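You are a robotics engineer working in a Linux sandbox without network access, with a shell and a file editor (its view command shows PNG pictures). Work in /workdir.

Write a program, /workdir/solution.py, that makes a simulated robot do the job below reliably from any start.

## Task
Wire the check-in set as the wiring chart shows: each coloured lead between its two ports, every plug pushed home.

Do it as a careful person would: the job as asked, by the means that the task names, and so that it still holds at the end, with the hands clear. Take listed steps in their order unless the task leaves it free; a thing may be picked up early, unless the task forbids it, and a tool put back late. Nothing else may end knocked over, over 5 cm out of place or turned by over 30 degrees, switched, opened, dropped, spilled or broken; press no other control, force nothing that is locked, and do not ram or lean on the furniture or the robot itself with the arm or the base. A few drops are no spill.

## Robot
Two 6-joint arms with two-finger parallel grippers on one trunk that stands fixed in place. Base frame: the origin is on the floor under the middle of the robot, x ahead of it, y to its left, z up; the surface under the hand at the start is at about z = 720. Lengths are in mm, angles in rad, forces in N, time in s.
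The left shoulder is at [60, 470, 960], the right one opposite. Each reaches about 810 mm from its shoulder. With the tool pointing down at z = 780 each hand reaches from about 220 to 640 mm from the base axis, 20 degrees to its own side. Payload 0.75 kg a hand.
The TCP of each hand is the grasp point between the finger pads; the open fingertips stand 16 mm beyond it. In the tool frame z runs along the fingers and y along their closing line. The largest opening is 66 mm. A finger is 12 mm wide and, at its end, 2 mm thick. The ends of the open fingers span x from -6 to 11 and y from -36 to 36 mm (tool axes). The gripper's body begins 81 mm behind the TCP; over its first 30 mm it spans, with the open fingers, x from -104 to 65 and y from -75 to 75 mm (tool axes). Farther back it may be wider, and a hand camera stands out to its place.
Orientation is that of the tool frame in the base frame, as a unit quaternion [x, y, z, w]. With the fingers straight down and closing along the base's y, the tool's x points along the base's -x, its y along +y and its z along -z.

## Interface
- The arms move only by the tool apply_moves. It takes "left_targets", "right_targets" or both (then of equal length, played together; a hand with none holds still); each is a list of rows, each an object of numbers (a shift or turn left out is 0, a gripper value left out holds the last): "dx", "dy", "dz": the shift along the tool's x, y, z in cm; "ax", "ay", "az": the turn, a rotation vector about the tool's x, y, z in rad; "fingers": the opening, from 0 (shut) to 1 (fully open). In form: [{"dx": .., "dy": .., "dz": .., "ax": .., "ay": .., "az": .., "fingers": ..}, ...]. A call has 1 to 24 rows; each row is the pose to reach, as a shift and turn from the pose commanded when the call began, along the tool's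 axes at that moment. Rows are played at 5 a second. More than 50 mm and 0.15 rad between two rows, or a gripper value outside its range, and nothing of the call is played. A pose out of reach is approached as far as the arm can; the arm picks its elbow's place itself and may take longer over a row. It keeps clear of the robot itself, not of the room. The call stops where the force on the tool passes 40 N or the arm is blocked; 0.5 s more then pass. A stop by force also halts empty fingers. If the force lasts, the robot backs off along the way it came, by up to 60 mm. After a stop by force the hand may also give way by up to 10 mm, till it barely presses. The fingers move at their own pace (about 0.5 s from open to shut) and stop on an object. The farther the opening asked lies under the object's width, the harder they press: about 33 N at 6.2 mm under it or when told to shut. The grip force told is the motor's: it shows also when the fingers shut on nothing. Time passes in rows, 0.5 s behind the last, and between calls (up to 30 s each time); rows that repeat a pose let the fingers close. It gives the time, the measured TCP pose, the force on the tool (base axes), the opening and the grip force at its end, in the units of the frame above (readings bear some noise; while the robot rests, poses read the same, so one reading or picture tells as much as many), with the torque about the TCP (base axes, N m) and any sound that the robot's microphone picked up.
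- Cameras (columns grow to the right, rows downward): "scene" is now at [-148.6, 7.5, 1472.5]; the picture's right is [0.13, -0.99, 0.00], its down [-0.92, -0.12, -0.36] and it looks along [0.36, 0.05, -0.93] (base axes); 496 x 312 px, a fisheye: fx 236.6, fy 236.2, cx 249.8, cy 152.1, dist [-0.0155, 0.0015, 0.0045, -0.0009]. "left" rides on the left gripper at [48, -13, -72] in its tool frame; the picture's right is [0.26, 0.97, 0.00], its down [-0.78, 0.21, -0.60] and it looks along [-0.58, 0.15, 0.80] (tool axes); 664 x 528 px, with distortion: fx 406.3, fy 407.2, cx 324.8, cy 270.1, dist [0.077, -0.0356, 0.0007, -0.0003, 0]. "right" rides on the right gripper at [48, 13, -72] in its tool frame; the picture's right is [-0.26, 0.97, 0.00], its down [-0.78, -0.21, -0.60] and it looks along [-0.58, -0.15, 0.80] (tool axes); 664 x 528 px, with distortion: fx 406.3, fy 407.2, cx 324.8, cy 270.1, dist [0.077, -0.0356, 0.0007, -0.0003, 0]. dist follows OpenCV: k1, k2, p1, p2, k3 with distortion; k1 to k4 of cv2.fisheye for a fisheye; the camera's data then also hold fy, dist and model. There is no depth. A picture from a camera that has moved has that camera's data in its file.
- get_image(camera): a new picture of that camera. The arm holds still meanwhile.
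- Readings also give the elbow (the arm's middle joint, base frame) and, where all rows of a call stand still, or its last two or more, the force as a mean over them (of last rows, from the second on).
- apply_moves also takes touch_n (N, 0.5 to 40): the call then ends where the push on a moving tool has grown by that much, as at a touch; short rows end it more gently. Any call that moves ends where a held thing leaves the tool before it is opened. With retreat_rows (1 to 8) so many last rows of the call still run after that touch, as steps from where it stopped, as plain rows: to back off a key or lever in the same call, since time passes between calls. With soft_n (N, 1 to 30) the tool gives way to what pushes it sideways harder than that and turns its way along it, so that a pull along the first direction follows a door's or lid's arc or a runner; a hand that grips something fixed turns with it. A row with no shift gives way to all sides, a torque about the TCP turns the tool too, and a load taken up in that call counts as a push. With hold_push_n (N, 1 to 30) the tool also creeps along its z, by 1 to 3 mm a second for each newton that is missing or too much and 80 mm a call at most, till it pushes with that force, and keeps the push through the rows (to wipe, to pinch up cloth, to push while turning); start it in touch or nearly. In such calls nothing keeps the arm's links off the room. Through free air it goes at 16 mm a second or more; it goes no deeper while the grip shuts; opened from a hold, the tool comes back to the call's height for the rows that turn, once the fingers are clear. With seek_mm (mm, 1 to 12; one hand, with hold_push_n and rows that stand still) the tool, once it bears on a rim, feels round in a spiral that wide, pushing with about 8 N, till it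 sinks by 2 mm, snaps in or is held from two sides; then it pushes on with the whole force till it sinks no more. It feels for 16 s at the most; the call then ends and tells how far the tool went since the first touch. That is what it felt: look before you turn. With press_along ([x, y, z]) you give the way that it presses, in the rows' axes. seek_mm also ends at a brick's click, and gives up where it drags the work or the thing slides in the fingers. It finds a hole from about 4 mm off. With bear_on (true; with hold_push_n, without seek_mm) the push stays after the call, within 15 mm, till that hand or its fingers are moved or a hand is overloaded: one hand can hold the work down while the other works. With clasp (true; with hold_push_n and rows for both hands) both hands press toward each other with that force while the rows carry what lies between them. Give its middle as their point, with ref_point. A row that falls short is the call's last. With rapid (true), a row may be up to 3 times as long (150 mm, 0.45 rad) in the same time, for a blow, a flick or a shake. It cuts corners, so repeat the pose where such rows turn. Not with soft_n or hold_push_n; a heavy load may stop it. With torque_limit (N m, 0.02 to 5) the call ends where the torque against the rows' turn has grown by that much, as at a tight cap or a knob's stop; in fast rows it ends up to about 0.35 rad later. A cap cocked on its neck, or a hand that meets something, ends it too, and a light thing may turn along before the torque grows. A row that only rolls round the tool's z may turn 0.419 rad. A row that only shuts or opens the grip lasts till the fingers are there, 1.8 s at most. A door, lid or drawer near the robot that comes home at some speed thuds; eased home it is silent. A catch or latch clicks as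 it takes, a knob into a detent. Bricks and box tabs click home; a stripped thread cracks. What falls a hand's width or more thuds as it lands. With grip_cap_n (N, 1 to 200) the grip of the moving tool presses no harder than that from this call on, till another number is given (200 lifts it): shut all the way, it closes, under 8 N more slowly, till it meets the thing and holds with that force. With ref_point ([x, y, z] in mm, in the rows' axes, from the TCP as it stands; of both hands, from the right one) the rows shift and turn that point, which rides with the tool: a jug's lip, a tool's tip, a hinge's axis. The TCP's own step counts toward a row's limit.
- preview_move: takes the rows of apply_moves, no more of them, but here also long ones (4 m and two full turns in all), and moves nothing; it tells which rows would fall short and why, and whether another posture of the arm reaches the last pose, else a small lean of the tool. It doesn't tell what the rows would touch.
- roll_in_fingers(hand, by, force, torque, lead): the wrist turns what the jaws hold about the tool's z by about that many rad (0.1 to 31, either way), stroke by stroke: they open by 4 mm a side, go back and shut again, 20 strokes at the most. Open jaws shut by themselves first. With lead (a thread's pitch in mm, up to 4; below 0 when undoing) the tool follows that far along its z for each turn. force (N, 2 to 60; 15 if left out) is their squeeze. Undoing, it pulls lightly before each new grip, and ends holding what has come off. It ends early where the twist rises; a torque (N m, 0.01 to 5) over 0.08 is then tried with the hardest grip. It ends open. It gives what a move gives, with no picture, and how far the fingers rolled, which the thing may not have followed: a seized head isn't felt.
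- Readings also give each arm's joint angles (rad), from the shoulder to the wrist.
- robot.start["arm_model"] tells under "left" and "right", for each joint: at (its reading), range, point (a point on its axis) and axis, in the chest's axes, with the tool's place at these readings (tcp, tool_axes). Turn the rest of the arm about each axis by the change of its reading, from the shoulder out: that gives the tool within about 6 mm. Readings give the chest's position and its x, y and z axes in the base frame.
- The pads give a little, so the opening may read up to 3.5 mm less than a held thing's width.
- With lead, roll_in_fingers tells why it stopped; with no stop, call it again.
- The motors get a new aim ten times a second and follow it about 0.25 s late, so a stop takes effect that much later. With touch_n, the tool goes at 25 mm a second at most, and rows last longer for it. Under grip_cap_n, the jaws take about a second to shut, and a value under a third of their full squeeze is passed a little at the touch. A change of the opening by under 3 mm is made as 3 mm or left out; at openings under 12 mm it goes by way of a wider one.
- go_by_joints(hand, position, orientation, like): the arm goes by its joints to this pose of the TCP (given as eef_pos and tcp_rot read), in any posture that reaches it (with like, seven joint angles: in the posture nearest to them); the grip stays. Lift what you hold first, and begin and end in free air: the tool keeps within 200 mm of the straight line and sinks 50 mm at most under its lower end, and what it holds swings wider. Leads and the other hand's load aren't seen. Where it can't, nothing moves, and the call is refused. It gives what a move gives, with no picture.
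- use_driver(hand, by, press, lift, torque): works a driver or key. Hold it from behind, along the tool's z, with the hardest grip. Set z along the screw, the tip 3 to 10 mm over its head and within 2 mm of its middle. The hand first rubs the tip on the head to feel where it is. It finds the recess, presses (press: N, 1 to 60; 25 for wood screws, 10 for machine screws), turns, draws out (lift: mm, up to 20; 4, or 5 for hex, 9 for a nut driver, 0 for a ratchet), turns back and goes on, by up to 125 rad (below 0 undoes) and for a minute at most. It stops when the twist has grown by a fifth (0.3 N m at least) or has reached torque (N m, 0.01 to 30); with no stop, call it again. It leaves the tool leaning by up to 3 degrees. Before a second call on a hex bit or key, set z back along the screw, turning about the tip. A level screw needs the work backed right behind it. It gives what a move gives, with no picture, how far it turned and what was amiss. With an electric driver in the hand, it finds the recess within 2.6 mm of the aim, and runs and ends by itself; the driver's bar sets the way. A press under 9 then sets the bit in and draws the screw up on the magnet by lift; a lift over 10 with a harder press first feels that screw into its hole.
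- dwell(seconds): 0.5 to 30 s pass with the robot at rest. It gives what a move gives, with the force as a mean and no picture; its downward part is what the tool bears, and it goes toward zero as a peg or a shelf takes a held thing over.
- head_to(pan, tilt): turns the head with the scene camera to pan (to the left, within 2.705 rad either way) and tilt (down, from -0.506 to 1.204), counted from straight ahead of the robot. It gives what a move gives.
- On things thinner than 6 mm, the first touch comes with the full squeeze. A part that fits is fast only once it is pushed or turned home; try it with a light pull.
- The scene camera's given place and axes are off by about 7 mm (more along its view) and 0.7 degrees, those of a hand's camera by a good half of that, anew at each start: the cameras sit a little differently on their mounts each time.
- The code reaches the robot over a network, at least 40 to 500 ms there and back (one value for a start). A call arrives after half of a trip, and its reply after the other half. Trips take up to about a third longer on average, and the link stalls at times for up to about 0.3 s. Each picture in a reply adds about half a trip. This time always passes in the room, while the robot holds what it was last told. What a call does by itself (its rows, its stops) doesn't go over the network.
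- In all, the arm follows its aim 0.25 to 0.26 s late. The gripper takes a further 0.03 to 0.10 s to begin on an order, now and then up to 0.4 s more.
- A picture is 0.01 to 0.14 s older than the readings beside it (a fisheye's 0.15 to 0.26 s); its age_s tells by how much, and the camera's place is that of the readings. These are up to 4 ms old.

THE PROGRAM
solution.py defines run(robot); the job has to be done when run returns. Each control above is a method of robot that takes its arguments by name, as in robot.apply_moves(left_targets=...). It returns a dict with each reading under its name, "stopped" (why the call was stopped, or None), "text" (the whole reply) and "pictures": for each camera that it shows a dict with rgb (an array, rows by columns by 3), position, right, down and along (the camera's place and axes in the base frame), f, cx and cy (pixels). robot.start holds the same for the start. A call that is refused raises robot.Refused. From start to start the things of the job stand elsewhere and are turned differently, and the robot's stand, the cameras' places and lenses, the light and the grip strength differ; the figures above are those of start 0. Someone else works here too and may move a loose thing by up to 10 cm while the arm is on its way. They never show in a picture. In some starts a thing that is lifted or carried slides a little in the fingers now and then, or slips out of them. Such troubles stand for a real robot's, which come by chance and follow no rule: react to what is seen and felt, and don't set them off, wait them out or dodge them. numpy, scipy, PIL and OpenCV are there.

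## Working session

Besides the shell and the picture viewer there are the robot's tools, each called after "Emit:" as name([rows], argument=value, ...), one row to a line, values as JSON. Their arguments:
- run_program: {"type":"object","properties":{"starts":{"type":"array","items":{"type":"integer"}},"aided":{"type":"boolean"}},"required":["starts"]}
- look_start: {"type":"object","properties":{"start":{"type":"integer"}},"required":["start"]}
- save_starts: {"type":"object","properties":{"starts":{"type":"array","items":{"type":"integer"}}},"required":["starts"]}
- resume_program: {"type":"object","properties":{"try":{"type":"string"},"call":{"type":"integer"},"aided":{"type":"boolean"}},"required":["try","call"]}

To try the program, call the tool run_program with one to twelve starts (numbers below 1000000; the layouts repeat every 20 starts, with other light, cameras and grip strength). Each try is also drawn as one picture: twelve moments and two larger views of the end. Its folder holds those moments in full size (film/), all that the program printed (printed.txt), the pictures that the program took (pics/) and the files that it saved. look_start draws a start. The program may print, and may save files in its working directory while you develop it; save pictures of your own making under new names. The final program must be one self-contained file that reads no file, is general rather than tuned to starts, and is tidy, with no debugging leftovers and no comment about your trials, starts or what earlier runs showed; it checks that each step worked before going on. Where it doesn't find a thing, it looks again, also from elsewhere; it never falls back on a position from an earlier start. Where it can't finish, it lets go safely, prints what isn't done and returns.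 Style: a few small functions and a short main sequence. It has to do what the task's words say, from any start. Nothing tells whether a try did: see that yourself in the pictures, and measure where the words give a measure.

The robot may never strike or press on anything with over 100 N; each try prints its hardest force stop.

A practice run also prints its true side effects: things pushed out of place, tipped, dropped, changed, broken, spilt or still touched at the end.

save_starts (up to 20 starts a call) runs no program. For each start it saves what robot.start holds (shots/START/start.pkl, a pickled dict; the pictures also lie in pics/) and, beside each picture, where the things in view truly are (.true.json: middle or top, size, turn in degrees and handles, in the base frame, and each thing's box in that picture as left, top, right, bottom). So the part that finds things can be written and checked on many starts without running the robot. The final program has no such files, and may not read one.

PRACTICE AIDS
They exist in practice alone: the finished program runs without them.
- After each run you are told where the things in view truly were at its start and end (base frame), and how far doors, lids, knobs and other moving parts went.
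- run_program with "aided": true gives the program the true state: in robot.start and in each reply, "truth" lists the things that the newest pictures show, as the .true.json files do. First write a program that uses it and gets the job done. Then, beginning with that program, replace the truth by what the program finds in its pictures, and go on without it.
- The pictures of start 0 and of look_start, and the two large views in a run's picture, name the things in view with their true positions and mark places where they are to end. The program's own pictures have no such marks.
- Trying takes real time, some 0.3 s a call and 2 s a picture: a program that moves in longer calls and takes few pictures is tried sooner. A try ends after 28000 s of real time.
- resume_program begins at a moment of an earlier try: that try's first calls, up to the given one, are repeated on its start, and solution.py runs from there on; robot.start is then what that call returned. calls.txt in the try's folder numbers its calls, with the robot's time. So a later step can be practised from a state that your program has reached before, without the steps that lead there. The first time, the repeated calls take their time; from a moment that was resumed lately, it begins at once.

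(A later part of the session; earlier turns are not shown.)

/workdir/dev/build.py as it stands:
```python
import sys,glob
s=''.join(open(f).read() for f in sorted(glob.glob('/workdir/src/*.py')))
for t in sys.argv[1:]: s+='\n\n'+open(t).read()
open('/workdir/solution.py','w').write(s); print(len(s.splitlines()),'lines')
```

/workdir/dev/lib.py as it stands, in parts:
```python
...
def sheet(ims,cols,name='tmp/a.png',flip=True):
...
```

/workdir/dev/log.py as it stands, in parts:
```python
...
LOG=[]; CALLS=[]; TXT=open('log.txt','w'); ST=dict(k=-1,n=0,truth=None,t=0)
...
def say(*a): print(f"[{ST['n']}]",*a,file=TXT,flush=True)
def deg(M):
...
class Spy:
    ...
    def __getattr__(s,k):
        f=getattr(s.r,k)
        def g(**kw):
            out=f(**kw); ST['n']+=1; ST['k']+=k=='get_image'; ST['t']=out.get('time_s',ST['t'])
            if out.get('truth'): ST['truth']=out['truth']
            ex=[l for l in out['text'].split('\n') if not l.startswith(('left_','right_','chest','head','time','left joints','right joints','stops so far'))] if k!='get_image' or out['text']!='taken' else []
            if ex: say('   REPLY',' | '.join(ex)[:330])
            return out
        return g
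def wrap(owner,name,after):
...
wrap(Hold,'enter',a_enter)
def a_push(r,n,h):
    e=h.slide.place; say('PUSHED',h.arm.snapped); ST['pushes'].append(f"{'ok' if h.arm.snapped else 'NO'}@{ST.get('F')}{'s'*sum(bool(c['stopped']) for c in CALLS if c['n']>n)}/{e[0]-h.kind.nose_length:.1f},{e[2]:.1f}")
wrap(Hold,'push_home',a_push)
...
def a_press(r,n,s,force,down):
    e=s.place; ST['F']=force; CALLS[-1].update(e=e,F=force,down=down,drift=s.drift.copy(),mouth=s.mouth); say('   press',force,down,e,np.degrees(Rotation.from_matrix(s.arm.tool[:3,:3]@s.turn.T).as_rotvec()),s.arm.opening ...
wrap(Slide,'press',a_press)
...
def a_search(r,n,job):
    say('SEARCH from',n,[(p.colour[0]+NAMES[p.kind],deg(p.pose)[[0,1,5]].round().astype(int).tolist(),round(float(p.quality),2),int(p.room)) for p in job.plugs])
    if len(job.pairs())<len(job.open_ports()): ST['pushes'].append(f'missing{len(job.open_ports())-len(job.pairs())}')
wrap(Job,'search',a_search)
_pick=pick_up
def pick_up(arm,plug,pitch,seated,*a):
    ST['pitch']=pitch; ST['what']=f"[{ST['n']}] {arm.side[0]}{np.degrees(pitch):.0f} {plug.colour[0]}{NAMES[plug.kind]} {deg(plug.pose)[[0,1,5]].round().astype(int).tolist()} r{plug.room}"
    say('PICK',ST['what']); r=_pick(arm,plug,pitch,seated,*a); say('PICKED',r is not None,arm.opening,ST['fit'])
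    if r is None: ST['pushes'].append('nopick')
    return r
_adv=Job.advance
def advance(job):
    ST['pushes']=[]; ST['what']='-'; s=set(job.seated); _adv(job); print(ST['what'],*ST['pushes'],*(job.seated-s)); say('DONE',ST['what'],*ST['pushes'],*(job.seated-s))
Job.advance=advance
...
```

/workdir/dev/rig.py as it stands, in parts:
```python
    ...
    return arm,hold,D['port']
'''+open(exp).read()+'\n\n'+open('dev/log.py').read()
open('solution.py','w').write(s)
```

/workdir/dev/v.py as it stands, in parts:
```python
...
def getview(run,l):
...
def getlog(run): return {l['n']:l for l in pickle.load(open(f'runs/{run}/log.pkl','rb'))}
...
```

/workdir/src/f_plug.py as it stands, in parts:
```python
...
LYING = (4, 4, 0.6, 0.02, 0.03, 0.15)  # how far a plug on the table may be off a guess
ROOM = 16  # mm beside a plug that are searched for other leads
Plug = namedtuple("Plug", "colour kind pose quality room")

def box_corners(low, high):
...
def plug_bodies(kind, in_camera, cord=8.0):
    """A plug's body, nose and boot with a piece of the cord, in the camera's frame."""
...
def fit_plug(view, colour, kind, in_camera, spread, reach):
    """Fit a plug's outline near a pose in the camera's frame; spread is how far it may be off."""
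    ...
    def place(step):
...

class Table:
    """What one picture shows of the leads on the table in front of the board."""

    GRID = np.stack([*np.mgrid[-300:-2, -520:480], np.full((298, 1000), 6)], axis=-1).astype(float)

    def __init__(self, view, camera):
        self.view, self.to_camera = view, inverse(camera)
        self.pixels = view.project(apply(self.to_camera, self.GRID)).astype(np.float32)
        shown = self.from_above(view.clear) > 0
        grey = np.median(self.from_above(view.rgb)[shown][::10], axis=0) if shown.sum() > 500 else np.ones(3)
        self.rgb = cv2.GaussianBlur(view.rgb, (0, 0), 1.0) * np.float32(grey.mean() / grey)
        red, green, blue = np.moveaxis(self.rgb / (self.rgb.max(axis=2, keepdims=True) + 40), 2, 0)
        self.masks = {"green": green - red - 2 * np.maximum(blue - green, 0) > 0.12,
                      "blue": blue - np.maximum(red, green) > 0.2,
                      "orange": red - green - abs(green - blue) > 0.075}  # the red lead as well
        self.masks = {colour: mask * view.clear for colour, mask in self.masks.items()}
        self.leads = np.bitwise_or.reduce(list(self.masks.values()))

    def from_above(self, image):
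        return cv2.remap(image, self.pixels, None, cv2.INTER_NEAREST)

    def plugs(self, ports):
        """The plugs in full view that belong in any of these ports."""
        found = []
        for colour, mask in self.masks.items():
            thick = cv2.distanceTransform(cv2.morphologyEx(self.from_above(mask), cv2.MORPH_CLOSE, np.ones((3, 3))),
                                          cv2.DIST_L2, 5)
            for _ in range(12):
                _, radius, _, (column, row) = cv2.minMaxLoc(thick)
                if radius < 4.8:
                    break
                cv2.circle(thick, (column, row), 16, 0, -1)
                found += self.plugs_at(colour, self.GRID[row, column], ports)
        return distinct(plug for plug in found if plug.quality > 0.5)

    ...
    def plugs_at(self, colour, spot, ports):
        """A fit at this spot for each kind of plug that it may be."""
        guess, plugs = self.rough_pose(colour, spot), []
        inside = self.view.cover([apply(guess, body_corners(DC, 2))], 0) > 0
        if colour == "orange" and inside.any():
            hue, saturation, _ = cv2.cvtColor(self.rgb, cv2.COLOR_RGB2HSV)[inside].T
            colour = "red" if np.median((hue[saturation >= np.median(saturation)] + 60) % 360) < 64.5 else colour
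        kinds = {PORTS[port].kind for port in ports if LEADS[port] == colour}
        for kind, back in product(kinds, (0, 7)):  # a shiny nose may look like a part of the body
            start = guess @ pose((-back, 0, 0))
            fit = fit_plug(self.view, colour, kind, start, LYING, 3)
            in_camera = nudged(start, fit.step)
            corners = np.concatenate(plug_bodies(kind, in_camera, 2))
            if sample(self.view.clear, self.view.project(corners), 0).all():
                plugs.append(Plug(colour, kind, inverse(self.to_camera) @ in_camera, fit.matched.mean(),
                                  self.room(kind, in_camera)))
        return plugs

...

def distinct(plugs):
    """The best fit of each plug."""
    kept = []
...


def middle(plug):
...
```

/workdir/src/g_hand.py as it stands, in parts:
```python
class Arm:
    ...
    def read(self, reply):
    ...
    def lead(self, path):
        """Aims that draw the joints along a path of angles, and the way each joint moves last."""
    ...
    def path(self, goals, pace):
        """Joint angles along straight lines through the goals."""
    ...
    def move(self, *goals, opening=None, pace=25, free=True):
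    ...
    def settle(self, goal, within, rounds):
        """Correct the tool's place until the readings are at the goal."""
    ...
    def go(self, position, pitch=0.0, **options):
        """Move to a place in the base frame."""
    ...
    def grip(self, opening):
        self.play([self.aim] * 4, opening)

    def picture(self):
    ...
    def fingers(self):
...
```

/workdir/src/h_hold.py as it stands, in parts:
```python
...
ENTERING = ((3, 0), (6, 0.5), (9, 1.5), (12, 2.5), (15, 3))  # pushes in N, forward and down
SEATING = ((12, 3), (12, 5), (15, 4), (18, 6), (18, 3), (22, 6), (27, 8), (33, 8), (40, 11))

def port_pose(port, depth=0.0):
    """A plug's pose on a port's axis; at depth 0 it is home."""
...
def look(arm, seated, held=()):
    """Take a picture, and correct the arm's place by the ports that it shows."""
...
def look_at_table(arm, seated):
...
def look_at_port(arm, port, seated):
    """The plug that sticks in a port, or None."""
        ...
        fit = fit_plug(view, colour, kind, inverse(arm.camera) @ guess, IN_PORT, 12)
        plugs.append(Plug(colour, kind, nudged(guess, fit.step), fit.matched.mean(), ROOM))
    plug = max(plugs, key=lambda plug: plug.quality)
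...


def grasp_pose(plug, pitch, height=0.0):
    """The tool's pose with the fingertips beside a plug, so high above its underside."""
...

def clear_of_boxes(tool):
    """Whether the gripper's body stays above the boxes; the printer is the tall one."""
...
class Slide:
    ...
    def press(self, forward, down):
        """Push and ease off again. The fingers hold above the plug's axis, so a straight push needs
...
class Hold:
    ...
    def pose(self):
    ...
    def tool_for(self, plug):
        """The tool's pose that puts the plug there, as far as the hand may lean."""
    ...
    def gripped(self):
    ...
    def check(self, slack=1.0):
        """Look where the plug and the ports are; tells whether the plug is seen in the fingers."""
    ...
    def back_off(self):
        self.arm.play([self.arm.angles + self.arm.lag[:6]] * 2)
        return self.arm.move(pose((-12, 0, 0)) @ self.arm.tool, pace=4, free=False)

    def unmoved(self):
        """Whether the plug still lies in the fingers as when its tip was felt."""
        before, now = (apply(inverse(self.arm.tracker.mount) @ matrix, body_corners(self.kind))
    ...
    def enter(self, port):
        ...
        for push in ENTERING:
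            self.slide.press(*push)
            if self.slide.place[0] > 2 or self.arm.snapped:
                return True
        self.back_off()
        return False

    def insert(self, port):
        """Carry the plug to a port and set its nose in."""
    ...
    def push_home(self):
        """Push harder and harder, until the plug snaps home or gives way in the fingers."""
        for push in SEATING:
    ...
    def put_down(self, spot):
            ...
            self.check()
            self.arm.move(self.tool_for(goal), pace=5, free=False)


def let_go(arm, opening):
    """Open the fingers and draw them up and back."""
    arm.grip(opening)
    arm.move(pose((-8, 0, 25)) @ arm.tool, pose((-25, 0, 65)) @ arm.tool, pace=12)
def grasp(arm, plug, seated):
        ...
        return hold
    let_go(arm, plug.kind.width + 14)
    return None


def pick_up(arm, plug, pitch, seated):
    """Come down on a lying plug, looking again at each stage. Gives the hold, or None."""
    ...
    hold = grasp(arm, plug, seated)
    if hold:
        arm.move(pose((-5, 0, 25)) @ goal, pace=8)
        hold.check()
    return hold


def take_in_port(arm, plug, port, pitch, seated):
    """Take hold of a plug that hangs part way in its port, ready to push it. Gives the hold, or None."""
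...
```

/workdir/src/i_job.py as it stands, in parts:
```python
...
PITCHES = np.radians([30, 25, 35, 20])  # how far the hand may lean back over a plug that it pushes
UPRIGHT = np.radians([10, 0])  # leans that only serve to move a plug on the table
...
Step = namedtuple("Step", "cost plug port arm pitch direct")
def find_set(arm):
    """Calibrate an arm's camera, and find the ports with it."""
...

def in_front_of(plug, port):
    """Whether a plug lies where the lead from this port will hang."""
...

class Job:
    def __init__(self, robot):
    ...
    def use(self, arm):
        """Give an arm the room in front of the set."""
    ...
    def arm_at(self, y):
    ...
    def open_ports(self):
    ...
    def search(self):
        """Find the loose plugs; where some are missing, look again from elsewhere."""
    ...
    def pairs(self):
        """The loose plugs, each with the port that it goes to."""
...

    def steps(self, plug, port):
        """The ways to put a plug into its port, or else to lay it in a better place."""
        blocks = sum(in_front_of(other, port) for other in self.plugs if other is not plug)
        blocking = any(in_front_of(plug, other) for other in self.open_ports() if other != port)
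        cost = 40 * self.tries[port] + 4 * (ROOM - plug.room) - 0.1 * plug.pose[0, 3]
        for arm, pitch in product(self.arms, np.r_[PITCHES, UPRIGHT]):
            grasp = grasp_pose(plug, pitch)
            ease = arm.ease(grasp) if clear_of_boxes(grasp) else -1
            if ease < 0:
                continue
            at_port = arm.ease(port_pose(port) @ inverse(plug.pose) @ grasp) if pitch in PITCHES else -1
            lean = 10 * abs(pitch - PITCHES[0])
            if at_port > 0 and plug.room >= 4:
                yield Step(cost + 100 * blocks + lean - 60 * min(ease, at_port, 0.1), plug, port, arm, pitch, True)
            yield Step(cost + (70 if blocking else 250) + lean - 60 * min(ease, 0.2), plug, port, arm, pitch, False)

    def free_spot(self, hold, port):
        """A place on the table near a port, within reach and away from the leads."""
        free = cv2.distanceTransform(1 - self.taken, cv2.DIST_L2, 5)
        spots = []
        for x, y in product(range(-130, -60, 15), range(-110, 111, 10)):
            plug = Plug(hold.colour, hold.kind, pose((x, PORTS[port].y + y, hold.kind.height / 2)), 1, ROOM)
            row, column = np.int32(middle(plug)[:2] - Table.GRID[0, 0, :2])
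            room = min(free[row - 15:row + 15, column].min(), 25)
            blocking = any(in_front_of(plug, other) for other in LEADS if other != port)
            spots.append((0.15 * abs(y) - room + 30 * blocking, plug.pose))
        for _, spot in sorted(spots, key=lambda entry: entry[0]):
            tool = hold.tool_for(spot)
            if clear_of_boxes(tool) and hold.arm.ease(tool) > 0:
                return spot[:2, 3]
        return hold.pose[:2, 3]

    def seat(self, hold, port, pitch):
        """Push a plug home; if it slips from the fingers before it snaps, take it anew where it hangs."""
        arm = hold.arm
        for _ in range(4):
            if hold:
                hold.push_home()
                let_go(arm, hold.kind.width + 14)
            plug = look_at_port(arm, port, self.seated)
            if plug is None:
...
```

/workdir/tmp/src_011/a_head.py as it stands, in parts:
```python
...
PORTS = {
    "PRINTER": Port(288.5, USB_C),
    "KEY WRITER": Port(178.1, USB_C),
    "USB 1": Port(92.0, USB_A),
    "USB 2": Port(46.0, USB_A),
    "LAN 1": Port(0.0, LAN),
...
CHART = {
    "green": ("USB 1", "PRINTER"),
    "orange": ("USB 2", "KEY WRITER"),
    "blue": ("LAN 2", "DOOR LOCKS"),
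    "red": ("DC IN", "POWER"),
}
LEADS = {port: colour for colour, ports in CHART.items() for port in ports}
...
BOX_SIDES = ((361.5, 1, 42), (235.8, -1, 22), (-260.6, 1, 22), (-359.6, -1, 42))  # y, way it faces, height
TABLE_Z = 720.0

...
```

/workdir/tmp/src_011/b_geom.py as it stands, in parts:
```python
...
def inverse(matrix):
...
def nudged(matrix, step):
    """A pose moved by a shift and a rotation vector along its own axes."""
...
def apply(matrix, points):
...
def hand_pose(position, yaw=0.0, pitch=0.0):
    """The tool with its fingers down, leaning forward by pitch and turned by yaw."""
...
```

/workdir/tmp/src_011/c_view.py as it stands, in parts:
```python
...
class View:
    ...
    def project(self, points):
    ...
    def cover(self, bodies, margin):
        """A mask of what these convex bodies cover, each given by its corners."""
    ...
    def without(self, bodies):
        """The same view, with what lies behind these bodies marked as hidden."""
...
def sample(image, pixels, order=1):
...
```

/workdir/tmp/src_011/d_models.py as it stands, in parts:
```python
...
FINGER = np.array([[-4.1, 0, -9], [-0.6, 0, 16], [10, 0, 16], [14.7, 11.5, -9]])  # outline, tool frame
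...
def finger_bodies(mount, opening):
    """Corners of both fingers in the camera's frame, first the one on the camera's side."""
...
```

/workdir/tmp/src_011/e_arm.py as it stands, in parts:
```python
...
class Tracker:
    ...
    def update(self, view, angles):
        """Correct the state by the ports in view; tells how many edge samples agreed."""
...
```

```bash
cd /workdir && cp -r src tmp/src_014 && python3 - <<'EOF'
import re
def sub(f,a,b,cnt=1):
    s=open(f).read(); assert s.count(a)>=1,(f,a); open(f,'w').write(s.replace(a,b))
def cut(f,a,b,new):
    s=open(f).read(); i=s.index(a); j=s.index(b,i) if b else len(s); open(f,'w').write(s[:i]+new+s[j:])
sub('src/a_head.py','TABLE_Z = 720.0','BLUE_BOX = ((-2, -255, 10), (90, -128, 72))\nTABLE_Z = 720.0')
f='src/f_plug.py'
sub(f,'''ROOM = 16  # mm beside a plug that are searched for other leads
Plug = namedtuple("Plug", "colour kind pose quality room")''','''FLAGS = {"green": 1, "blue": 2, "orange": 4, "red": 4}  # bits of a colour map; orange and red look alike
Plug = namedtuple("Plug", "colour kind pose quality")''')
cut(f,'        self.masks = {"green"','    def from_above','''        blue_box = view.cover([apply(self.to_camera, box_corners(*BLUE_BOX))], 2)
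        self.masks = {"green": view.clear * (green - red - 2 * np.maximum(blue - green, 0) > 0.12),
                      "blue": view.clear * (blue - np.maximum(red, green) > 0.2) * (1 - blue_box),
                      "orange": view.clear * (red - green - abs(green - blue) > 0.075)}
        self.leads = sum(FLAGS[colour] * mask for colour, mask in self.masks.items())

''')
sub(f,'''            thick = cv2.distanceTransform(cv2.morphologyEx(self.from_above(mask), cv2.MORPH_CLOSE, np.ones((3, 3))),
                                          cv2.DIST_L2, 5)
''','''            filled = closed(self.from_above(mask), 9) * closed(np.sign(self.from_above(self.leads)), 3)
            thick = cv2.distanceTransform(filled, cv2.DIST_L2, 5)
''')
sub(f,'''class Table:''','''def closed(mask, size):
    return cv2.morphologyEx(mask, cv2.MORPH_CLOSE, np.ones((size, size)))


class Table:''')
cut(f,'                plugs.append(Plug(colour, kind, inverse(self.to_camera)','def distinct','''                plugs.append(Plug(colour, kind, inverse(self.to_camera) @ in_camera, fit.matched.mean()))
        return plugs


''')
open(f,'a').write('''
def footing(plug):
    """A level frame on the table under a plug's face."""
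    return pose((*plug.pose[:2, 3], 0), (0, 0, np.arctan2(plug.pose[1, 0], plug.pose[0, 0])))


def cords_round(sights):
    """Points near a plug, in its footing, that every picture shows in one and the same lead's colour.
    Each sight is a table and the plug as seen there."""
    cells = np.mgrid[-80:56:2, -46:47:2, 2:46:2].reshape(3, -1).T
    flags = np.full(len(cells), 255, np.uint8)
    for table, plug in sights:
        view, in_camera = table.view, table.to_camera @ plug.pose
        scale = int(view.lens[0, 0] / in_camera[2, 3]) + 1
        own = view.cover(plug_bodies(plug.kind, in_camera, 30), 2 * scale)
        others = table.leads & ~(own * FLAGS[plug.colour])
        others = sum(cv2.dilate(others & flag, np.ones((scale, scale))) for flag in set(FLAGS.values()))
        pixels = view.project(apply(table.to_camera @ footing(plug), cells))
        known = sample(view.clear * ((own == 0) | (others > 0)), pixels, 0) > 0
        flags[known] &= sample(others, pixels, 0)[known]
    return cells[(flags > 0) & (flags < 255)]


Landing = namedtuple("Landing", "along across height opening")


def landings(kind):
    """Where the fingertips may come down, measured from the grasp, each with its drawback in mm of room:
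    astride the plug, astride its cord, shut before its nose, or shut just above it."""
    for along, play in product(range(-12, 41, 4), (16, 9)):
        yield Landing(along, 0, 0, kind.width + play), 0.05 * abs(along) + 0.7 * (along < 0) + 0.8 * (play < 16)
    for along in range(-40, -21, 6):
        yield Landing(along, 0, 0, 14), 3.2
    for across in range(-24, 25, 6):
        yield Landing(46, across, 0, 0), 2.4 + 0.03 * abs(across)
    for along, across in product((-6, 0, 6, 12), range(-12, 13, 4)):
        yield Landing(along, across, kind.height + 3, 0), 3.6 + 0.03 * np.hypot(along, across)


def room(cords, kind, landing, top=np.inf):
    """How far the cords keep from the fingertips, and from the gap between them, on their way down."""
    passed = cords[(cords[:, 2] > landing.height - 3) & (cords[:, 2] < top), :2]
    gaps = abs(passed - (6 - kind.length + landing.along, landing.across)) - (6, landing.opening / 2 + 2)
    clear = np.linalg.norm(np.maximum(gaps, 0), axis=1).min(initial=ROOMY)
    if landing.height:
        return min(clear, room(cords, kind, Landing(0, 0, 0, kind.width + 6), landing.height + 3))
    return clear

''')
sub(f,'Plug = namedtuple','ROOMY = 5.0  # mm between the fingers and other cords that are ample\nPlug = namedtuple')
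sub('src/g_hand.py','''        self.play([self.aim] * 4, opening)
''','''        return any(self.play([self.aim] * 4, opening) for _ in range(3))
''')
f='src/h_hold.py'
sub(f,'fit.matched.mean(), ROOM))','fit.matched.mean()))')
sub(f,'((12, 3), (12, 5), (15, 4)','((12, 3), (13, 4.5), (15, 4)')
cut(f,'def grasp_pose','def clear_of_boxes','''def grasp_pose(plug, pitch, height=0.0, along=0.0, across=0.0):
    """The tool's pose with the fingertips beside a plug, or so far off that place."""
    tool = footing(plug) @ hand_pose((0, 0, 0), 0, pitch)
    spot = apply(plug.pose, (11 - plug.kind.length, 0, -plug.kind.height / 2))
    tool[:3, 3] = spot + footing(plug)[:3, :3] @ (along, across, height) - tool[:3, :3] @ FINGER[2]
    return tool


''')
sub(f,'''            self.slide.press(*push)
        self.arm.play([self.arm.angles + self.arm.lag[:6]] * 2)
''','''            self.slide.press(*push)
        if self.arm.snapped and self.gripped():
            self.slide.press(19, 4)  # the catch may take just short of the end
        self.arm.play([self.arm.angles + self.arm.lag[:6]] * 2)
''')
cut(f,'def pick_up','def take_in_port','''def survey(arm, plug, pitch, seated):
    """Look at a lying plug from close by; where cords seem to be near it, from its sides as well.
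    Gives the plug and these cords, or None if it is gone."""
    tables, fits = [], []
    for lean, along, across in ((pitch, -34, 0), (0.1, -20, 35), (0.1, -20, -35)):
        hover = grasp_pose(plug, lean, 52, along, across)
        if not arm.move(*([] if tables else [pose((0, 0, 50)) @ hover]), hover, opening=60):
            continue
        tables.append(look_at_table(arm, seated))
        fits.append(next((other for other in tables[-1].plugs(set(LEADS) - seated) if other[:2] == plug[:2]
                          and np.linalg.norm(middle(other) - middle(plug)) < 15), None))
        if any(fits):
            best = max(filter(None, fits), key=lambda fit: fit.quality)
            cords = cords_round([(table, fit or best) for table, fit in zip(tables, fits)])
            if room(cords, plug.kind, Landing(0, 0, 0, plug.kind.width + 16)) >= ROOMY:
                break
    return (best, cords) if any(fits) else None


def choose_landing(arm, plug, cords, pitch):
    """The best place within reach to come down, so that no other cord gets between the fingers."""
    for landing, _ in sorted(landings(plug.kind), key=lambda way: way[1] - room(cords, plug.kind, way[0])):
        tool = grasp_pose(plug, pitch, landing.height, landing.along, landing.across)
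        if apply(tool, FINGER[2])[0] < -10 and clear_of_boxes(tool) and arm.ease(tool) > -0.08:
            return landing
    return Landing(0, 0, 0, plug.kind.width + 9)


def refit(arm, plug, seated, spread):
    """The plug as a new picture shows it, if it shows it well."""
    fit = fit_plug(look(arm, seated), plug.colour, plug.kind, inverse(arm.camera) @ plug.pose,
                   (spread, spread, 0.7, 0.01, 0.01, 0.03 * spread), 7 * spread)
    return plug._replace(pose=nudged(plug.pose, fit.step)) if fit.matched.sum() > max(10, fit.seen.sum() / 2) else plug


def pick_up(arm, plug, pitch, seated):
    """Come down by a lying plug, looking again on the way, and take it. Gives the hold, or None."""
    found = survey(arm, plug, pitch, seated)
    if not found:
        return None
    plug, cords = found
    along, across, height, opening = choose_landing(arm, plug, cords, pitch)
    arm.move(grasp_pose(plug, pitch, 52, along, across), opening=opening, pace=12)
    goal = grasp_pose(plug, pitch, max(19, height), along, across)
    arm.move(goal, pace=8)
    arm.settle(goal, 1.2, 2)
    plug = refit(arm, plug, seated, 3)
    if along or height:
        arm.move(*(grasp_pose(plug, pitch, height - 1, along, side) for side in (across, 0)), pace=6, free=False)
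        arm.grip(plug.kind.width + 14)
    goal = grasp_pose(plug, pitch, -2)
    arm.move(goal, pace=6, free=False)
    arm.settle(goal, 3.5, 2)
    hold = grasp(arm, refit(arm, plug, seated, 2), seated)
    if hold:
        arm.move(pose((-5, 0, 25)) @ goal, pace=8)
        hold.check()
    return hold


''')
f='src/i_job.py'
cut(f,'def in_front_of','class Job','''def threat(plug, port):
    """How near the lead from a port will hang to a lying plug: from 0 to 1, which is right over it."""
    y, far = (PORTS[name].y for name in (port, mate(port)))
    angle = np.linspace(0, 1.57, 40)
    course = np.c_[-150 * np.sin(angle) - 30, (y + far + (y - far) * np.cos(angle) ** 0.6) / 2]
    return max(0.0, 1 - np.linalg.norm(course - middle(plug)[:2], axis=1).min() / 40)


def mate(port):
    return next(other for other in CHART[LEADS[port]] if other != port)


''')
cut(f,'    def steps','zzzz' and None,'''    def steps(self, plug, port):
        """The ways to put a plug into its port, or else to lay it in a better place. Those are
        cheapest that hang no cord over a loose plug, and that finish a lead."""
        covers = sum(threat(other, port) for other in self.plugs if other is not plug)
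        at_risk = max((threat(plug, other) for other in self.open_ports() if other != port), default=0)
        cost = 40 * self.tries[port] - 25 * at_risk - 35 * (mate(port) in self.seated)
        for arm, pitch in product(self.arms, np.r_[PITCHES, UPRIGHT]):
            grasp = grasp_pose(plug, pitch)
            ease = arm.ease(grasp) if clear_of_boxes(grasp) else -1
            if ease < 0:
                continue
            at_port = arm.ease(port_pose(port) @ inverse(plug.pose) @ grasp) if pitch in PITCHES else -1
            price = cost + 10 * abs(pitch - PITCHES[0]) - 60 * min(ease, 0.1)
            if at_port > 0:
                yield Step(price + 100 * covers - 60 * min(at_port, 0.1), plug, port, arm, pitch, True)
                yield Step(price + 180 - 100 * at_risk, plug, port, arm, pitch, False)
            else:
                yield Step(price + 50 * covers + 15, plug, port, arm, pitch, False)

    def free_spot(self, hold, plug, port):
        """A place on the table near a port, within reach and away from the leads."""
        taken, corner = np.sign(self.taken), Table.GRID[0, 0, :2]
        ends = apply(plug.pose, [(0, 0, 0), (-90, 0, 0)])[:, :2] - corner
        cv2.line(taken, *np.int32(ends[:, ::-1]).tolist(), 0, 28)
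        free, spots = cv2.distanceTransform(1 - taken, cv2.DIST_L2, 5), []
        for x, y in product(range(-100, -40, 15), range(-110, 111, 10)):
            laid = plug._replace(pose=pose((x, PORTS[port].y + y, plug.kind.height / 2)))
            row, column = np.int32(middle(laid)[:2] - corner)
            space = min(free[row - 15:row + 15, column].min(), 25)
            at_risk = max(threat(laid, other) for other in LEADS if other != port)
            spots.append((0.15 * abs(y) - 0.1 * x - space + 40 * at_risk, laid.pose))
        for _, spot in sorted(spots, key=lambda entry: entry[0]):
            tool = hold.tool_for(spot)
            if clear_of_boxes(tool) and hold.arm.ease(tool) > 0:
                return spot[:2, 3]
        return hold.pose[:2, 3]

    def review(self, arm, port, snapped):
        """Look whether a port's plug is home. If it hangs part way out, take it anew and push."""
        self.seated.discard(port)
        for _ in range(3):
            plug = look_at_port(arm, port, self.seated)
            if plug is None:
                return
            if plug.pose[0, 3] > (-2.6 if snapped else -1.2):
                self.seated.add(port)
                return
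            pitch = max(PITCHES, key=lambda lean: min(arm.ease(grasp_pose(plug, lean)), 0.03))
            hold = take_in_port(arm, plug, port, pitch, self.seated)
            snapped |= bool(hold) and hold.push_home()

    def review_all(self, ports):
        for port in sorted(ports, key=lambda port: PORTS[port].y, reverse=self.active is self.arms[0]):
            self.review(self.arm_at(PORTS[port].y), port, port in self.seated)

    def advance(self):
        """Seat one more plug, or make way for one."""
        self.search()
        steps = [step for pair in self.pairs() for step in self.steps(*pair)]
        if not steps:
            self.tries[None] += 3
            self.review_all(self.open_ports())
            return
        _, plug, port, arm, pitch, direct = min(steps, key=lambda step: step.cost)
        self.tries[port] += 1
        hold = pick_up(self.use(arm), plug, pitch, self.seated)
        if hold and direct and hold.insert(port):
            self.review(arm, port, hold.push_home())
        elif hold:
            hold.put_down(self.free_spot(hold, plug, port))


def run(robot):
    job = Job(robot)
    if all(find_set(job.use(arm)) for arm in job.arms):
        while job.open_ports() and sum(job.tries.values()) < 30:
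            job.advance()
            if not job.open_ports():
                job.review_all(LEADS)
    job.use(None)
    print(f"Not plugged in: {', '.join(job.open_ports())}" if job.open_ports() else "All leads are plugged in.")
''')
f='src/h_hold.py'
sub(f,'''        """Push harder and harder, until the plug snaps home or gives way in the fingers."""''','''        """Push harder and harder, until the plug snaps home or gives way in the fingers, and let go.
        Tells whether it snapped."""''')
sub(f,'''        self.arm.play([self.arm.angles + self.arm.lag[:6]] * 2)

    def put_down''','''        self.arm.play([self.arm.angles + self.arm.lag[:6]] * 2)
        let_go(self.arm, self.kind)
        return self.arm.snapped

    def put_down''')
sub(f,'''            self.arm.move(self.tool_for(goal), pace=5, free=False)
''','''            self.arm.move(self.tool_for(goal), pace=5, free=False)
        let_go(self.arm, self.kind)
''')
sub(f,'''def let_go(arm, opening):
    """Open the fingers and draw them up and back."""
    arm.grip(opening)''','''def let_go(arm, kind):
    """Open the fingers and draw them up and back."""
    arm.grip(kind.width + 14)''')
sub(f,'    let_go(arm, plug.kind.width + 14)\n    return None','    let_go(arm, plug.kind)\n    return None')
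sub(f,'''    if hold:
        hold.check()
        hold.tip''','''    if hold:
        arm.snapped = False
        hold.check()
        hold.tip''')
f='dev/log.py'
sub(f,"        f=getattr(s.r,k)\n","        f=getattr(s.r,k)\n        if k=='Refused': return f\n")
sub(f,",round(float(p.quality),2),int(p.room))",",round(float(p.quality),2))")
sub(f," r{plug.room}\"","\"")
sub(f,"def a_push(r,n,h):\n    e=h.slide.place;","def a_push(r,n,h):\n    e=ST['e'];")
sub(f,"@{ST.get('F')}{'s'*","@{ST.get('F0') if h.arm.snapped else ST.get('F')}{'s'*")
sub(f,"    e=s.place; ST['F']=force;","    e=ST['e']=s.place; ST['F0']=ST.get('F'); ST['F']=force;")
sub(f,"_pick=pick_up","""def a_land(r,n,arm,plug,cords,pitch):
    say('LAND',r,len(cords),room(cords,plug.kind,r)); LOG[-1].update(cords=cords,plug=tuple(plug[:1])+(tuple(plug.kind),plug.pose),landing=tuple(r))
    if r[:3]!=(0,0,0) or room(cords,plug.kind,r)<ROOMY: ST['pushes'].append(f"L({r[0]},{r[1]},{r[2]:.0f},{r[3]:.0f})r{room(cords,plug.kind,r):.0f}")
wrap(G,'choose_landing',a_land)
wrap(G,'refit',lambda r,n,arm,plug,seated,spread: say('  refit',ST['fit'],deg(inverse(plug.pose)@r.pose),'tips',apply(inverse(footing(r))@arm.tool,FINGER[2])))
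def a_rev(r,n,job,ports):
    if ports is LEADS: print('review',*ST['pushes'][ST['shown']:],flush=True)
wrap(Job,'review_all',a_rev)
_pick=pick_up""")
sub(f,"_adv(job); print(","_adv(job); ST['shown']=len(ST['pushes']); print(")
EOF
python3 dev/build.py dev/log.py
cat > dev/t14.py <<'EOF'
import sys; sys.path.insert(0,'dev')
from v import *
import time
# t14.py run n,n,n colour x y ... : cords round a plug from logged looks
def table(run,L,n):
    l=L[min(k for k in L if k>=n)]; v,p=getview(run,l); cam=l['tool']@l['mount']
    return Table(v.without(finger_bodies(l['mount'],l['opening'])+[x for s in l['seated'] for x in plug_bodies(PORTS[s].kind,inverse(cam)@port_pose(s))]),cam),p
def draw(cords,kind,ld=None,sc=3):
    im=np.full((136*sc,94*sc,3),255,np.uint8); P=lambda x,y:(int((47-y)*sc),int((56-x)*sc))
    for x,y,z in cords[np.argsort(cords[:,2])]: cv2.rectangle(im,P(x+1,y+1),P(x-1,y-1),(int(z*5.5),0,int(255-z*5.5)),-1)
    cv2.rectangle(im,P(0,kind.width/2),P(-kind.length,-kind.width/2),(0,160,0),2)
    if ld: xc=6-kind.length+ld[0]; cv2.rectangle(im,P(xc+6,ld[1]+ld[3]/2+2),P(xc-6,ld[1]-ld[3]/2-2),(0,0,0),2)
    return im
if __name__=='__main__':
    ims=[]
    for spec in sys.argv[1:]:
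        run,ns,col,x,y=spec.split(':'); L=getlog(run); T=[table(run,L,int(n)) for n in ns.split(',')]; t0=time.time()
        fits=[next((p for p in t.plugs(set(LEADS)) if p.colour==col and np.hypot(*(p.pose[:2,3]-(int(x),int(y))))<20),None) for t,_ in T]
        best=max(filter(None,fits),key=lambda f:f.quality); cords=cords_round([(t,f or best) for (t,_),f in zip(T,fits)])
        W=sorted(landings(best.kind),key=lambda w:w[1]-room(cords,best.kind,w[0]))
        print(spec,[f and round(f.quality,2) for f in fits],len(cords),[(tuple(w[0]),round(room(cords,best.kind,w[0]),1)) for w in W[:2]],round(time.time()-t0,1))
        ims.append(np.hstack([cv2.resize(T[0][1]['rgb'][::-1,::-1],(513,408)),draw(cords,best.kind,W[0][0])]))
    sheet(ims,2,flip=False)
EOF
python3 dev/t14.py 014_start1:371,373:blue:-58:78 014_start3:443,446:blue:-118:-177 014_start3:542,546:blue:-76:6 014_start0:463:blue:-57:-154 014_start2:556:blue:-93:81 014_start1:789:blue:-103:-34
```

```text
1365 lines
014_start1:371,373:blue:-58:78 [np.float64(0.82), np.float64(0.51)] 4749 [((46, 18, 0, 0), np.float64(5.0)), ((46, 12, 0, 0), np.float64(4.7))] 0.5
014_start3:443,446:blue:-118:-177 [np.float64(0.8), np.float64(0.97)] 2707 [((4, 0, 0, 31.9), np.float64(5.0)), ((8, 0, 0, 31.9), np.float64(5.0))] 0.4
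014_start3:542,546:blue:-76:6 [np.float64(0.73), np.float64(0.62)] 2397 [((40, 0, 0, 31.9), np.float64(5.0)), ((36, 0, 0, 31.9), np.float64(4.6))] 0.4
014_start0:463:blue:-57:-154 [np.float64(0.92)] 166 [((0, 0, 0, 31.9), np.float64(5.0)), ((0, 0, 0, 24.9), np.float64(5.0))] 0.4
014_start2:556:blue:-93:81 [np.float64(0.9)] 4966 [((0, 0, 18.0, 0), np.float64(5.0)), ((0, -4, 18.0, 0), np.float64(5.0))] 0.4
014_start1:789:blue:-103:-34 [np.float64(0.62)] 5681 [((40, 0, 0, 31.9), np.float64(5.0)), ((46, 0, 0, 0), np.float64(5.0))] 0.7
```

View /workdir/tmp/a.png

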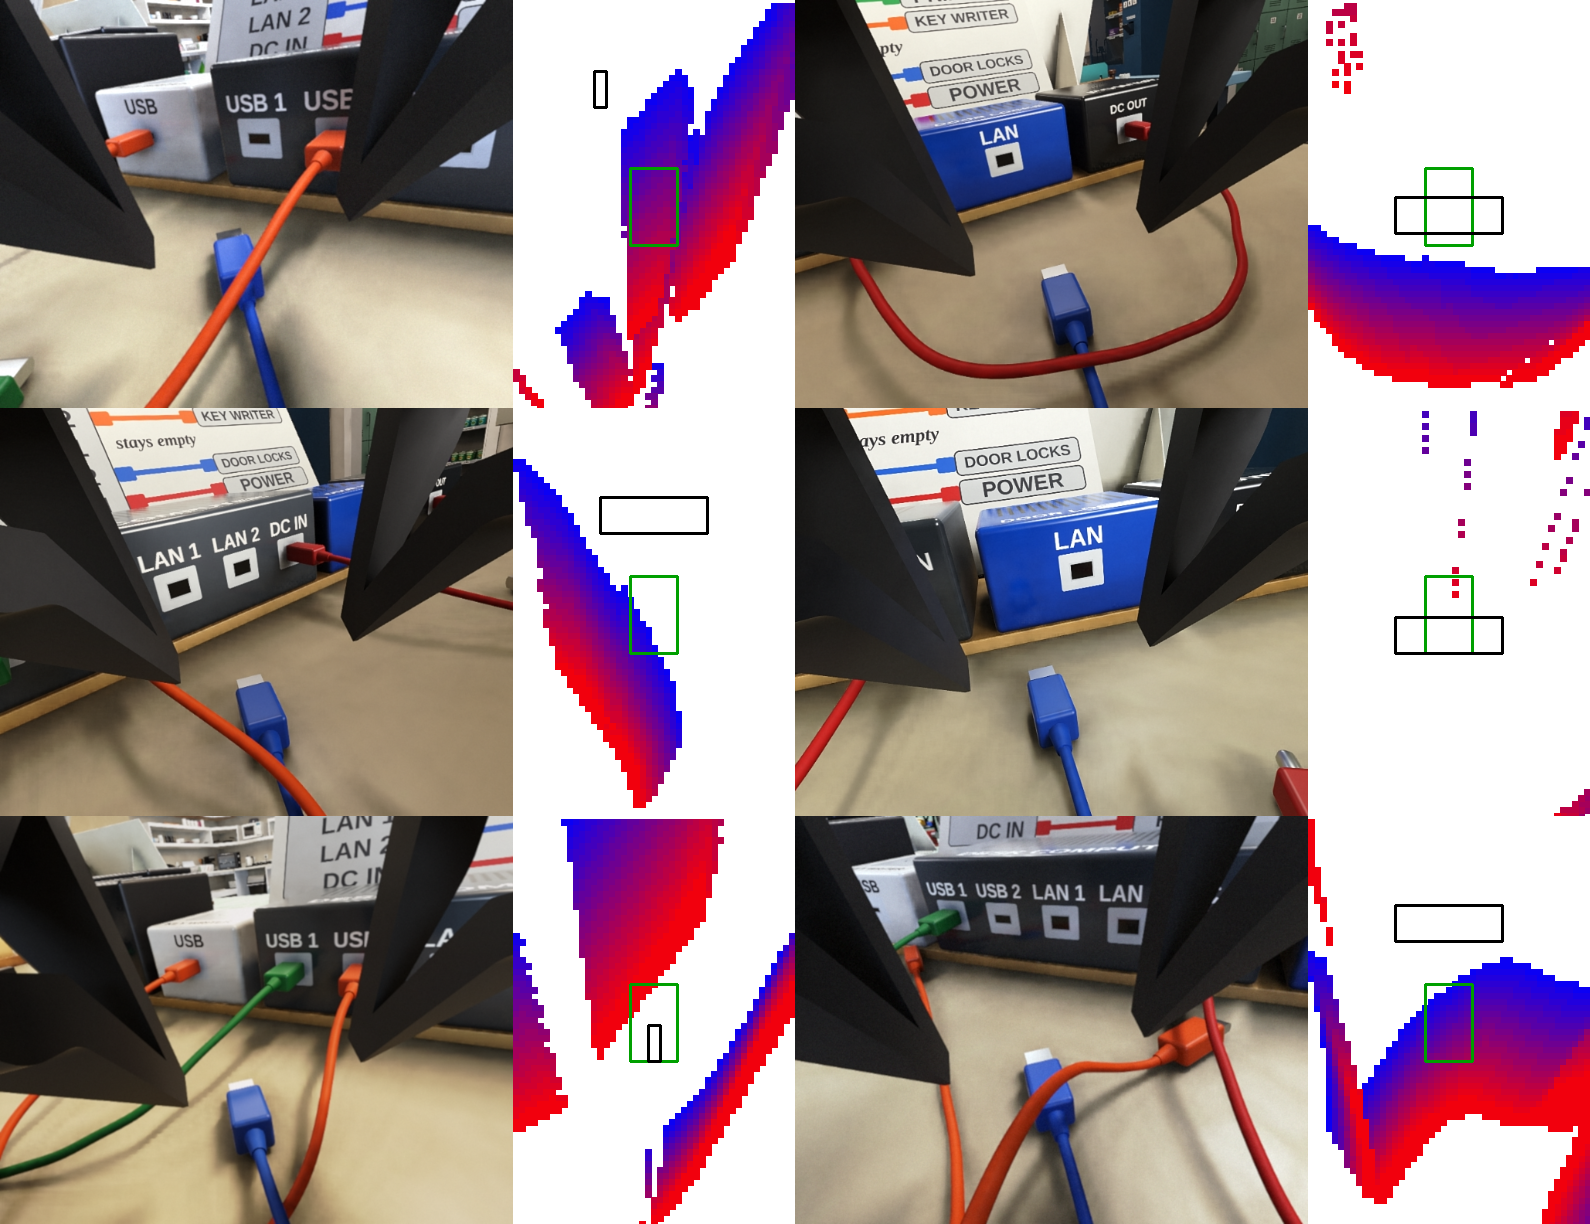

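```bash
cd /workdir && python3 - <<'EOF'
def sub(f,a,b):
    s=open(f).read(); assert s.count(a)>=1,(f,a); open(f,'w').write(s.replace(a,b))
sub('src/f_plug.py',"cv2.dilate(others & flag, np.ones((scale, scale)))","cv2.dilate(cv2.medianBlur(others & flag, 5), np.ones((scale, scale)))")
EOF
python3 dev/build.py dev/log.py
```

```text
1365 lines
```

Emit:
run_program(starts=[1,3], aided=true)

```text
start 1: the program ran to its end; ended at 1186 s after 1042 calls; force stops 8, the hardest at 40 N; side effects: none; picture: runs/015_start1/film.png
truly, at the start (base frame, mm): green lead middle [255.0, 12.0, 721.0]; green plug middle [336.0, 113.0, 725.0], turned -65.0 degrees; green plug middle [378.0, -5.0, 727.0], turned -67.0 degrees; orange lead middle [342.0, 10.0, 724.0]; orange plug middle [455.0, 70.0, 725.0], turned -92.0 degrees; orange plug middle [449.0, -62.0, 725.0], turned -94.0 degrees; blue lead middle [346.0, -88.0, 723.0]; blue plug middle [461.0, -24.0, 727.0], turned -91.0 degrees; blue plug middle [458.0, -156.0, 727.0], turned -91.0 degrees; red lead middle [275.0, -288.0, 722.0]; red plug middle [392.0, -233.0, 726.0], turned -96.0 degrees; red plug middle [379.0, -364.0, 726.0], turned -96.0 degrees; short rail middle [375.0, 347.0, 728.0], turned 0.0 degrees; short rail middle [375.0, 393.0, 728.0], turned 0.0 degrees
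truly, at the end (base frame, mm): green lead middle [413.0, 91.0, 742.0]; orange lead middle [408.0, 9.0, 740.0]; blue lead middle [409.0, -219.0, 739.0]; blue plug middle [519.0, -146.0, 761.0], turned -90.0 degrees; blue plug middle [519.0, -290.0, 761.0], turned -90.0 degrees; red lead middle [415.0, -298.0, 739.0]; red plug middle [516.0, -192.0, 761.0], turned -90.0 degrees; red plug middle [516.0, -404.0, 761.0], turned -90.0 degrees; short rail middle [375.0, 393.0, 728.0], turned 0.0 degrees; short rail middle [375.0, 347.0, 728.0], turned 0.0 degrees; long rail middle [430.0, 439.0, 728.0], turned 0.0 degrees; long rail middle [430.0, 485.0, 728.0], turned 0.0 degrees; side wall middle [475.0, 538.0, 754.0], turned 0.0 degrees; side wall middle [475.0, 582.0, 754.0], turned 0.0 degrees; wall stand middle [475.0, 560.0, 728.0], turned -90.0 degrees; corner post middle [304.0, 710.0, 762.0], turned -90.0 degrees
[40] r25 bLAN [-61, -56, -2] f-0.9 in@3 ok@12s/2.9,0.3 x-0.6 DOOR LOCKS
[127] r30 bLAN [-60, 80, 29] nofeel put
[186] l30 gC [-181, 219, 24] f-0.1 in@9 ok@12s/0.6,-0.7 x-0.4 PRINTER
[263] r30 gA [-136, 82, -35] f0.8 in@6 ok@18s/1.0,-0.7 x-0.3 USB 1
[344] r30 oA [-118, -88, -37] f1.5 NOIN@5 f1.5 in@9 ok@13/0.9,-0.4 x-0.3 USB 2
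[447] l30 oC [-60, 171, 8] f0.0 in@15 ok@13s/0.6,-0.4 x-0.1 KEY WRITER
[524] r30 rDC [-124, -135, -6] f1.9 in@6 ok@18ss/2.7,-1.2 x-0.3 DC IN
[599] r20 rDC [-136, -273, -32] f0.9 in@6 ok@13s/1.0,-0.8 x-0.0 POWER
[670] r20 bLAN [-52, -44, 22] f0.2 NOIN@5 nofeel put
[724] r30 bLAN [-67, -46, 4] f0.1 in@3 ok@13s/1.2,-0.7 x-0.2 LAN 2
review x-0.0 x-0.8 x-0.5 x-0.5 xNONE x-0.6 x0.0 x-0.5
- missing1 xNONE
- missing1 xNONE
- missing1 xNONE
- missing1 xNONE
- missing1 xNONE
- missing1 xNONE
- missing1 xNONE
Not plugged in: USB 2
calls 1042 t 1185.6 cpu 70

start 3: the program ran to its end; ended at 1015 s after 799 calls; force stops 4, the hardest at 40 N; side effects: none; picture: runs/015_start3/film.png
truly, at the start (base frame, mm): green lead middle [378.0, 176.0, 723.0]; green plug middle [494.0, 232.0, 725.0], turned -95.0 degrees; green plug middle [482.0, 100.0, 725.0], turned -95.0 degrees; orange lead middle [343.0, -150.0, 723.0]; orange plug middle [415.0, -51.0, 725.0], turned -70.0 degrees; orange plug middle [476.0, -167.0, 725.0], turned -72.0 degrees; blue lead middle [314.0, -181.0, 724.0]; blue plug middle [448.0, -105.0, 727.0], turned -81.0 degrees; red lead middle [347.0, -343.0, 723.0]; red plug middle [471.0, -304.0, 726.0], turned -103.0 degrees; red plug middle [441.0, -433.0, 726.0], turned -103.0 degrees; short rail middle [375.0, 347.0, 728.0], turned 0.0 degrees; wiring chart middle [767.0, -201.0, 853.0], turned -92.0 degrees; short rail middle [375.0, 393.0, 728.0], turned 0.0 degrees
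truly, at the end (base frame, mm): green lead middle [414.0, 90.0, 739.0]; green plug middle [516.0, -8.0, 761.0], turned -90.0 degrees; orange lead middle [422.0, -28.0, 741.0]; orange plug middle [516.0, -55.0, 761.0], turned -88.0 degrees; blue lead middle [417.0, -189.0, 740.0]; blue plug middle [519.0, -146.0, 761.0], turned -90.0 degrees; blue plug middle [519.0, -290.0, 761.0], turned -90.0 degrees; red lead middle [415.0, -298.0, 740.0]; red plug middle [516.0, -404.0, 761.0], turned -90.0 degrees; short rail middle [375.0, 393.0, 728.0], turned 0.0 degrees; short rail middle [375.0, 347.0, 728.0], turned 0.0 degrees; long rail middle [430.0, 439.0, 728.0], turned 0.0 degrees; long rail middle [430.0, 485.0, 728.0], turned 0.0 degrees; side wall middle [475.0, 538.0, 754.0], turned 0.0 degrees; side wall middle [475.0, 582.0, 754.0], turned 0.0 degrees; wall stand middle [475.0, 560.0, 728.0], turned -90.0 degrees
[41] l35 gA [-34, 199, -5] f0.3 in@9 ok@15/1.0,-0.3 x-0.5 USB 1
[135] l35 gC [-21, 333, 29] f-0.4 in@12 ok@13/0.8,-0.5 x-0.9 PRINTER
[232] r30 oC [-101, 53, 20] put
[267] r30 oA [-40, -65, -10] f0.9 in@9 ok@13/1.4,-0.2 x0.4 USB 2
[359] r30 rDC [-45, -207, -13] L(46,-12,0,0)r5 f1.1 in@3 ok@12s/1.1,-0.6 x-0.3 DC IN
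[444] r20 rDC [-75, -338, -37] f1.0 in@6 ok@12s/1.4,-0.7 x0.2 POWER
[522] r30 bLAN [-68, -6, -11] f0.7 in@3 ok@15s/2.2,-0.6 x0.5 LAN 2
[599] r25 bLAN [-119, -180, -28] f0.6 in@3 ok@13s/1.7,-1.1 x0.0 DOOR LOCKS
[670] l30 oC [-111, 181, 43] f0.0 NOIN@15 f0.0 in@15 ok@13/0.8,-1.5 x0.1 KEY WRITER
review x-0.6 x-0.6 x-1.1 x-0.4 x0.1 x0.2 x-0.3 x0.3
All leads are plugged in.
calls 799 t 1014.9 cpu 55
```

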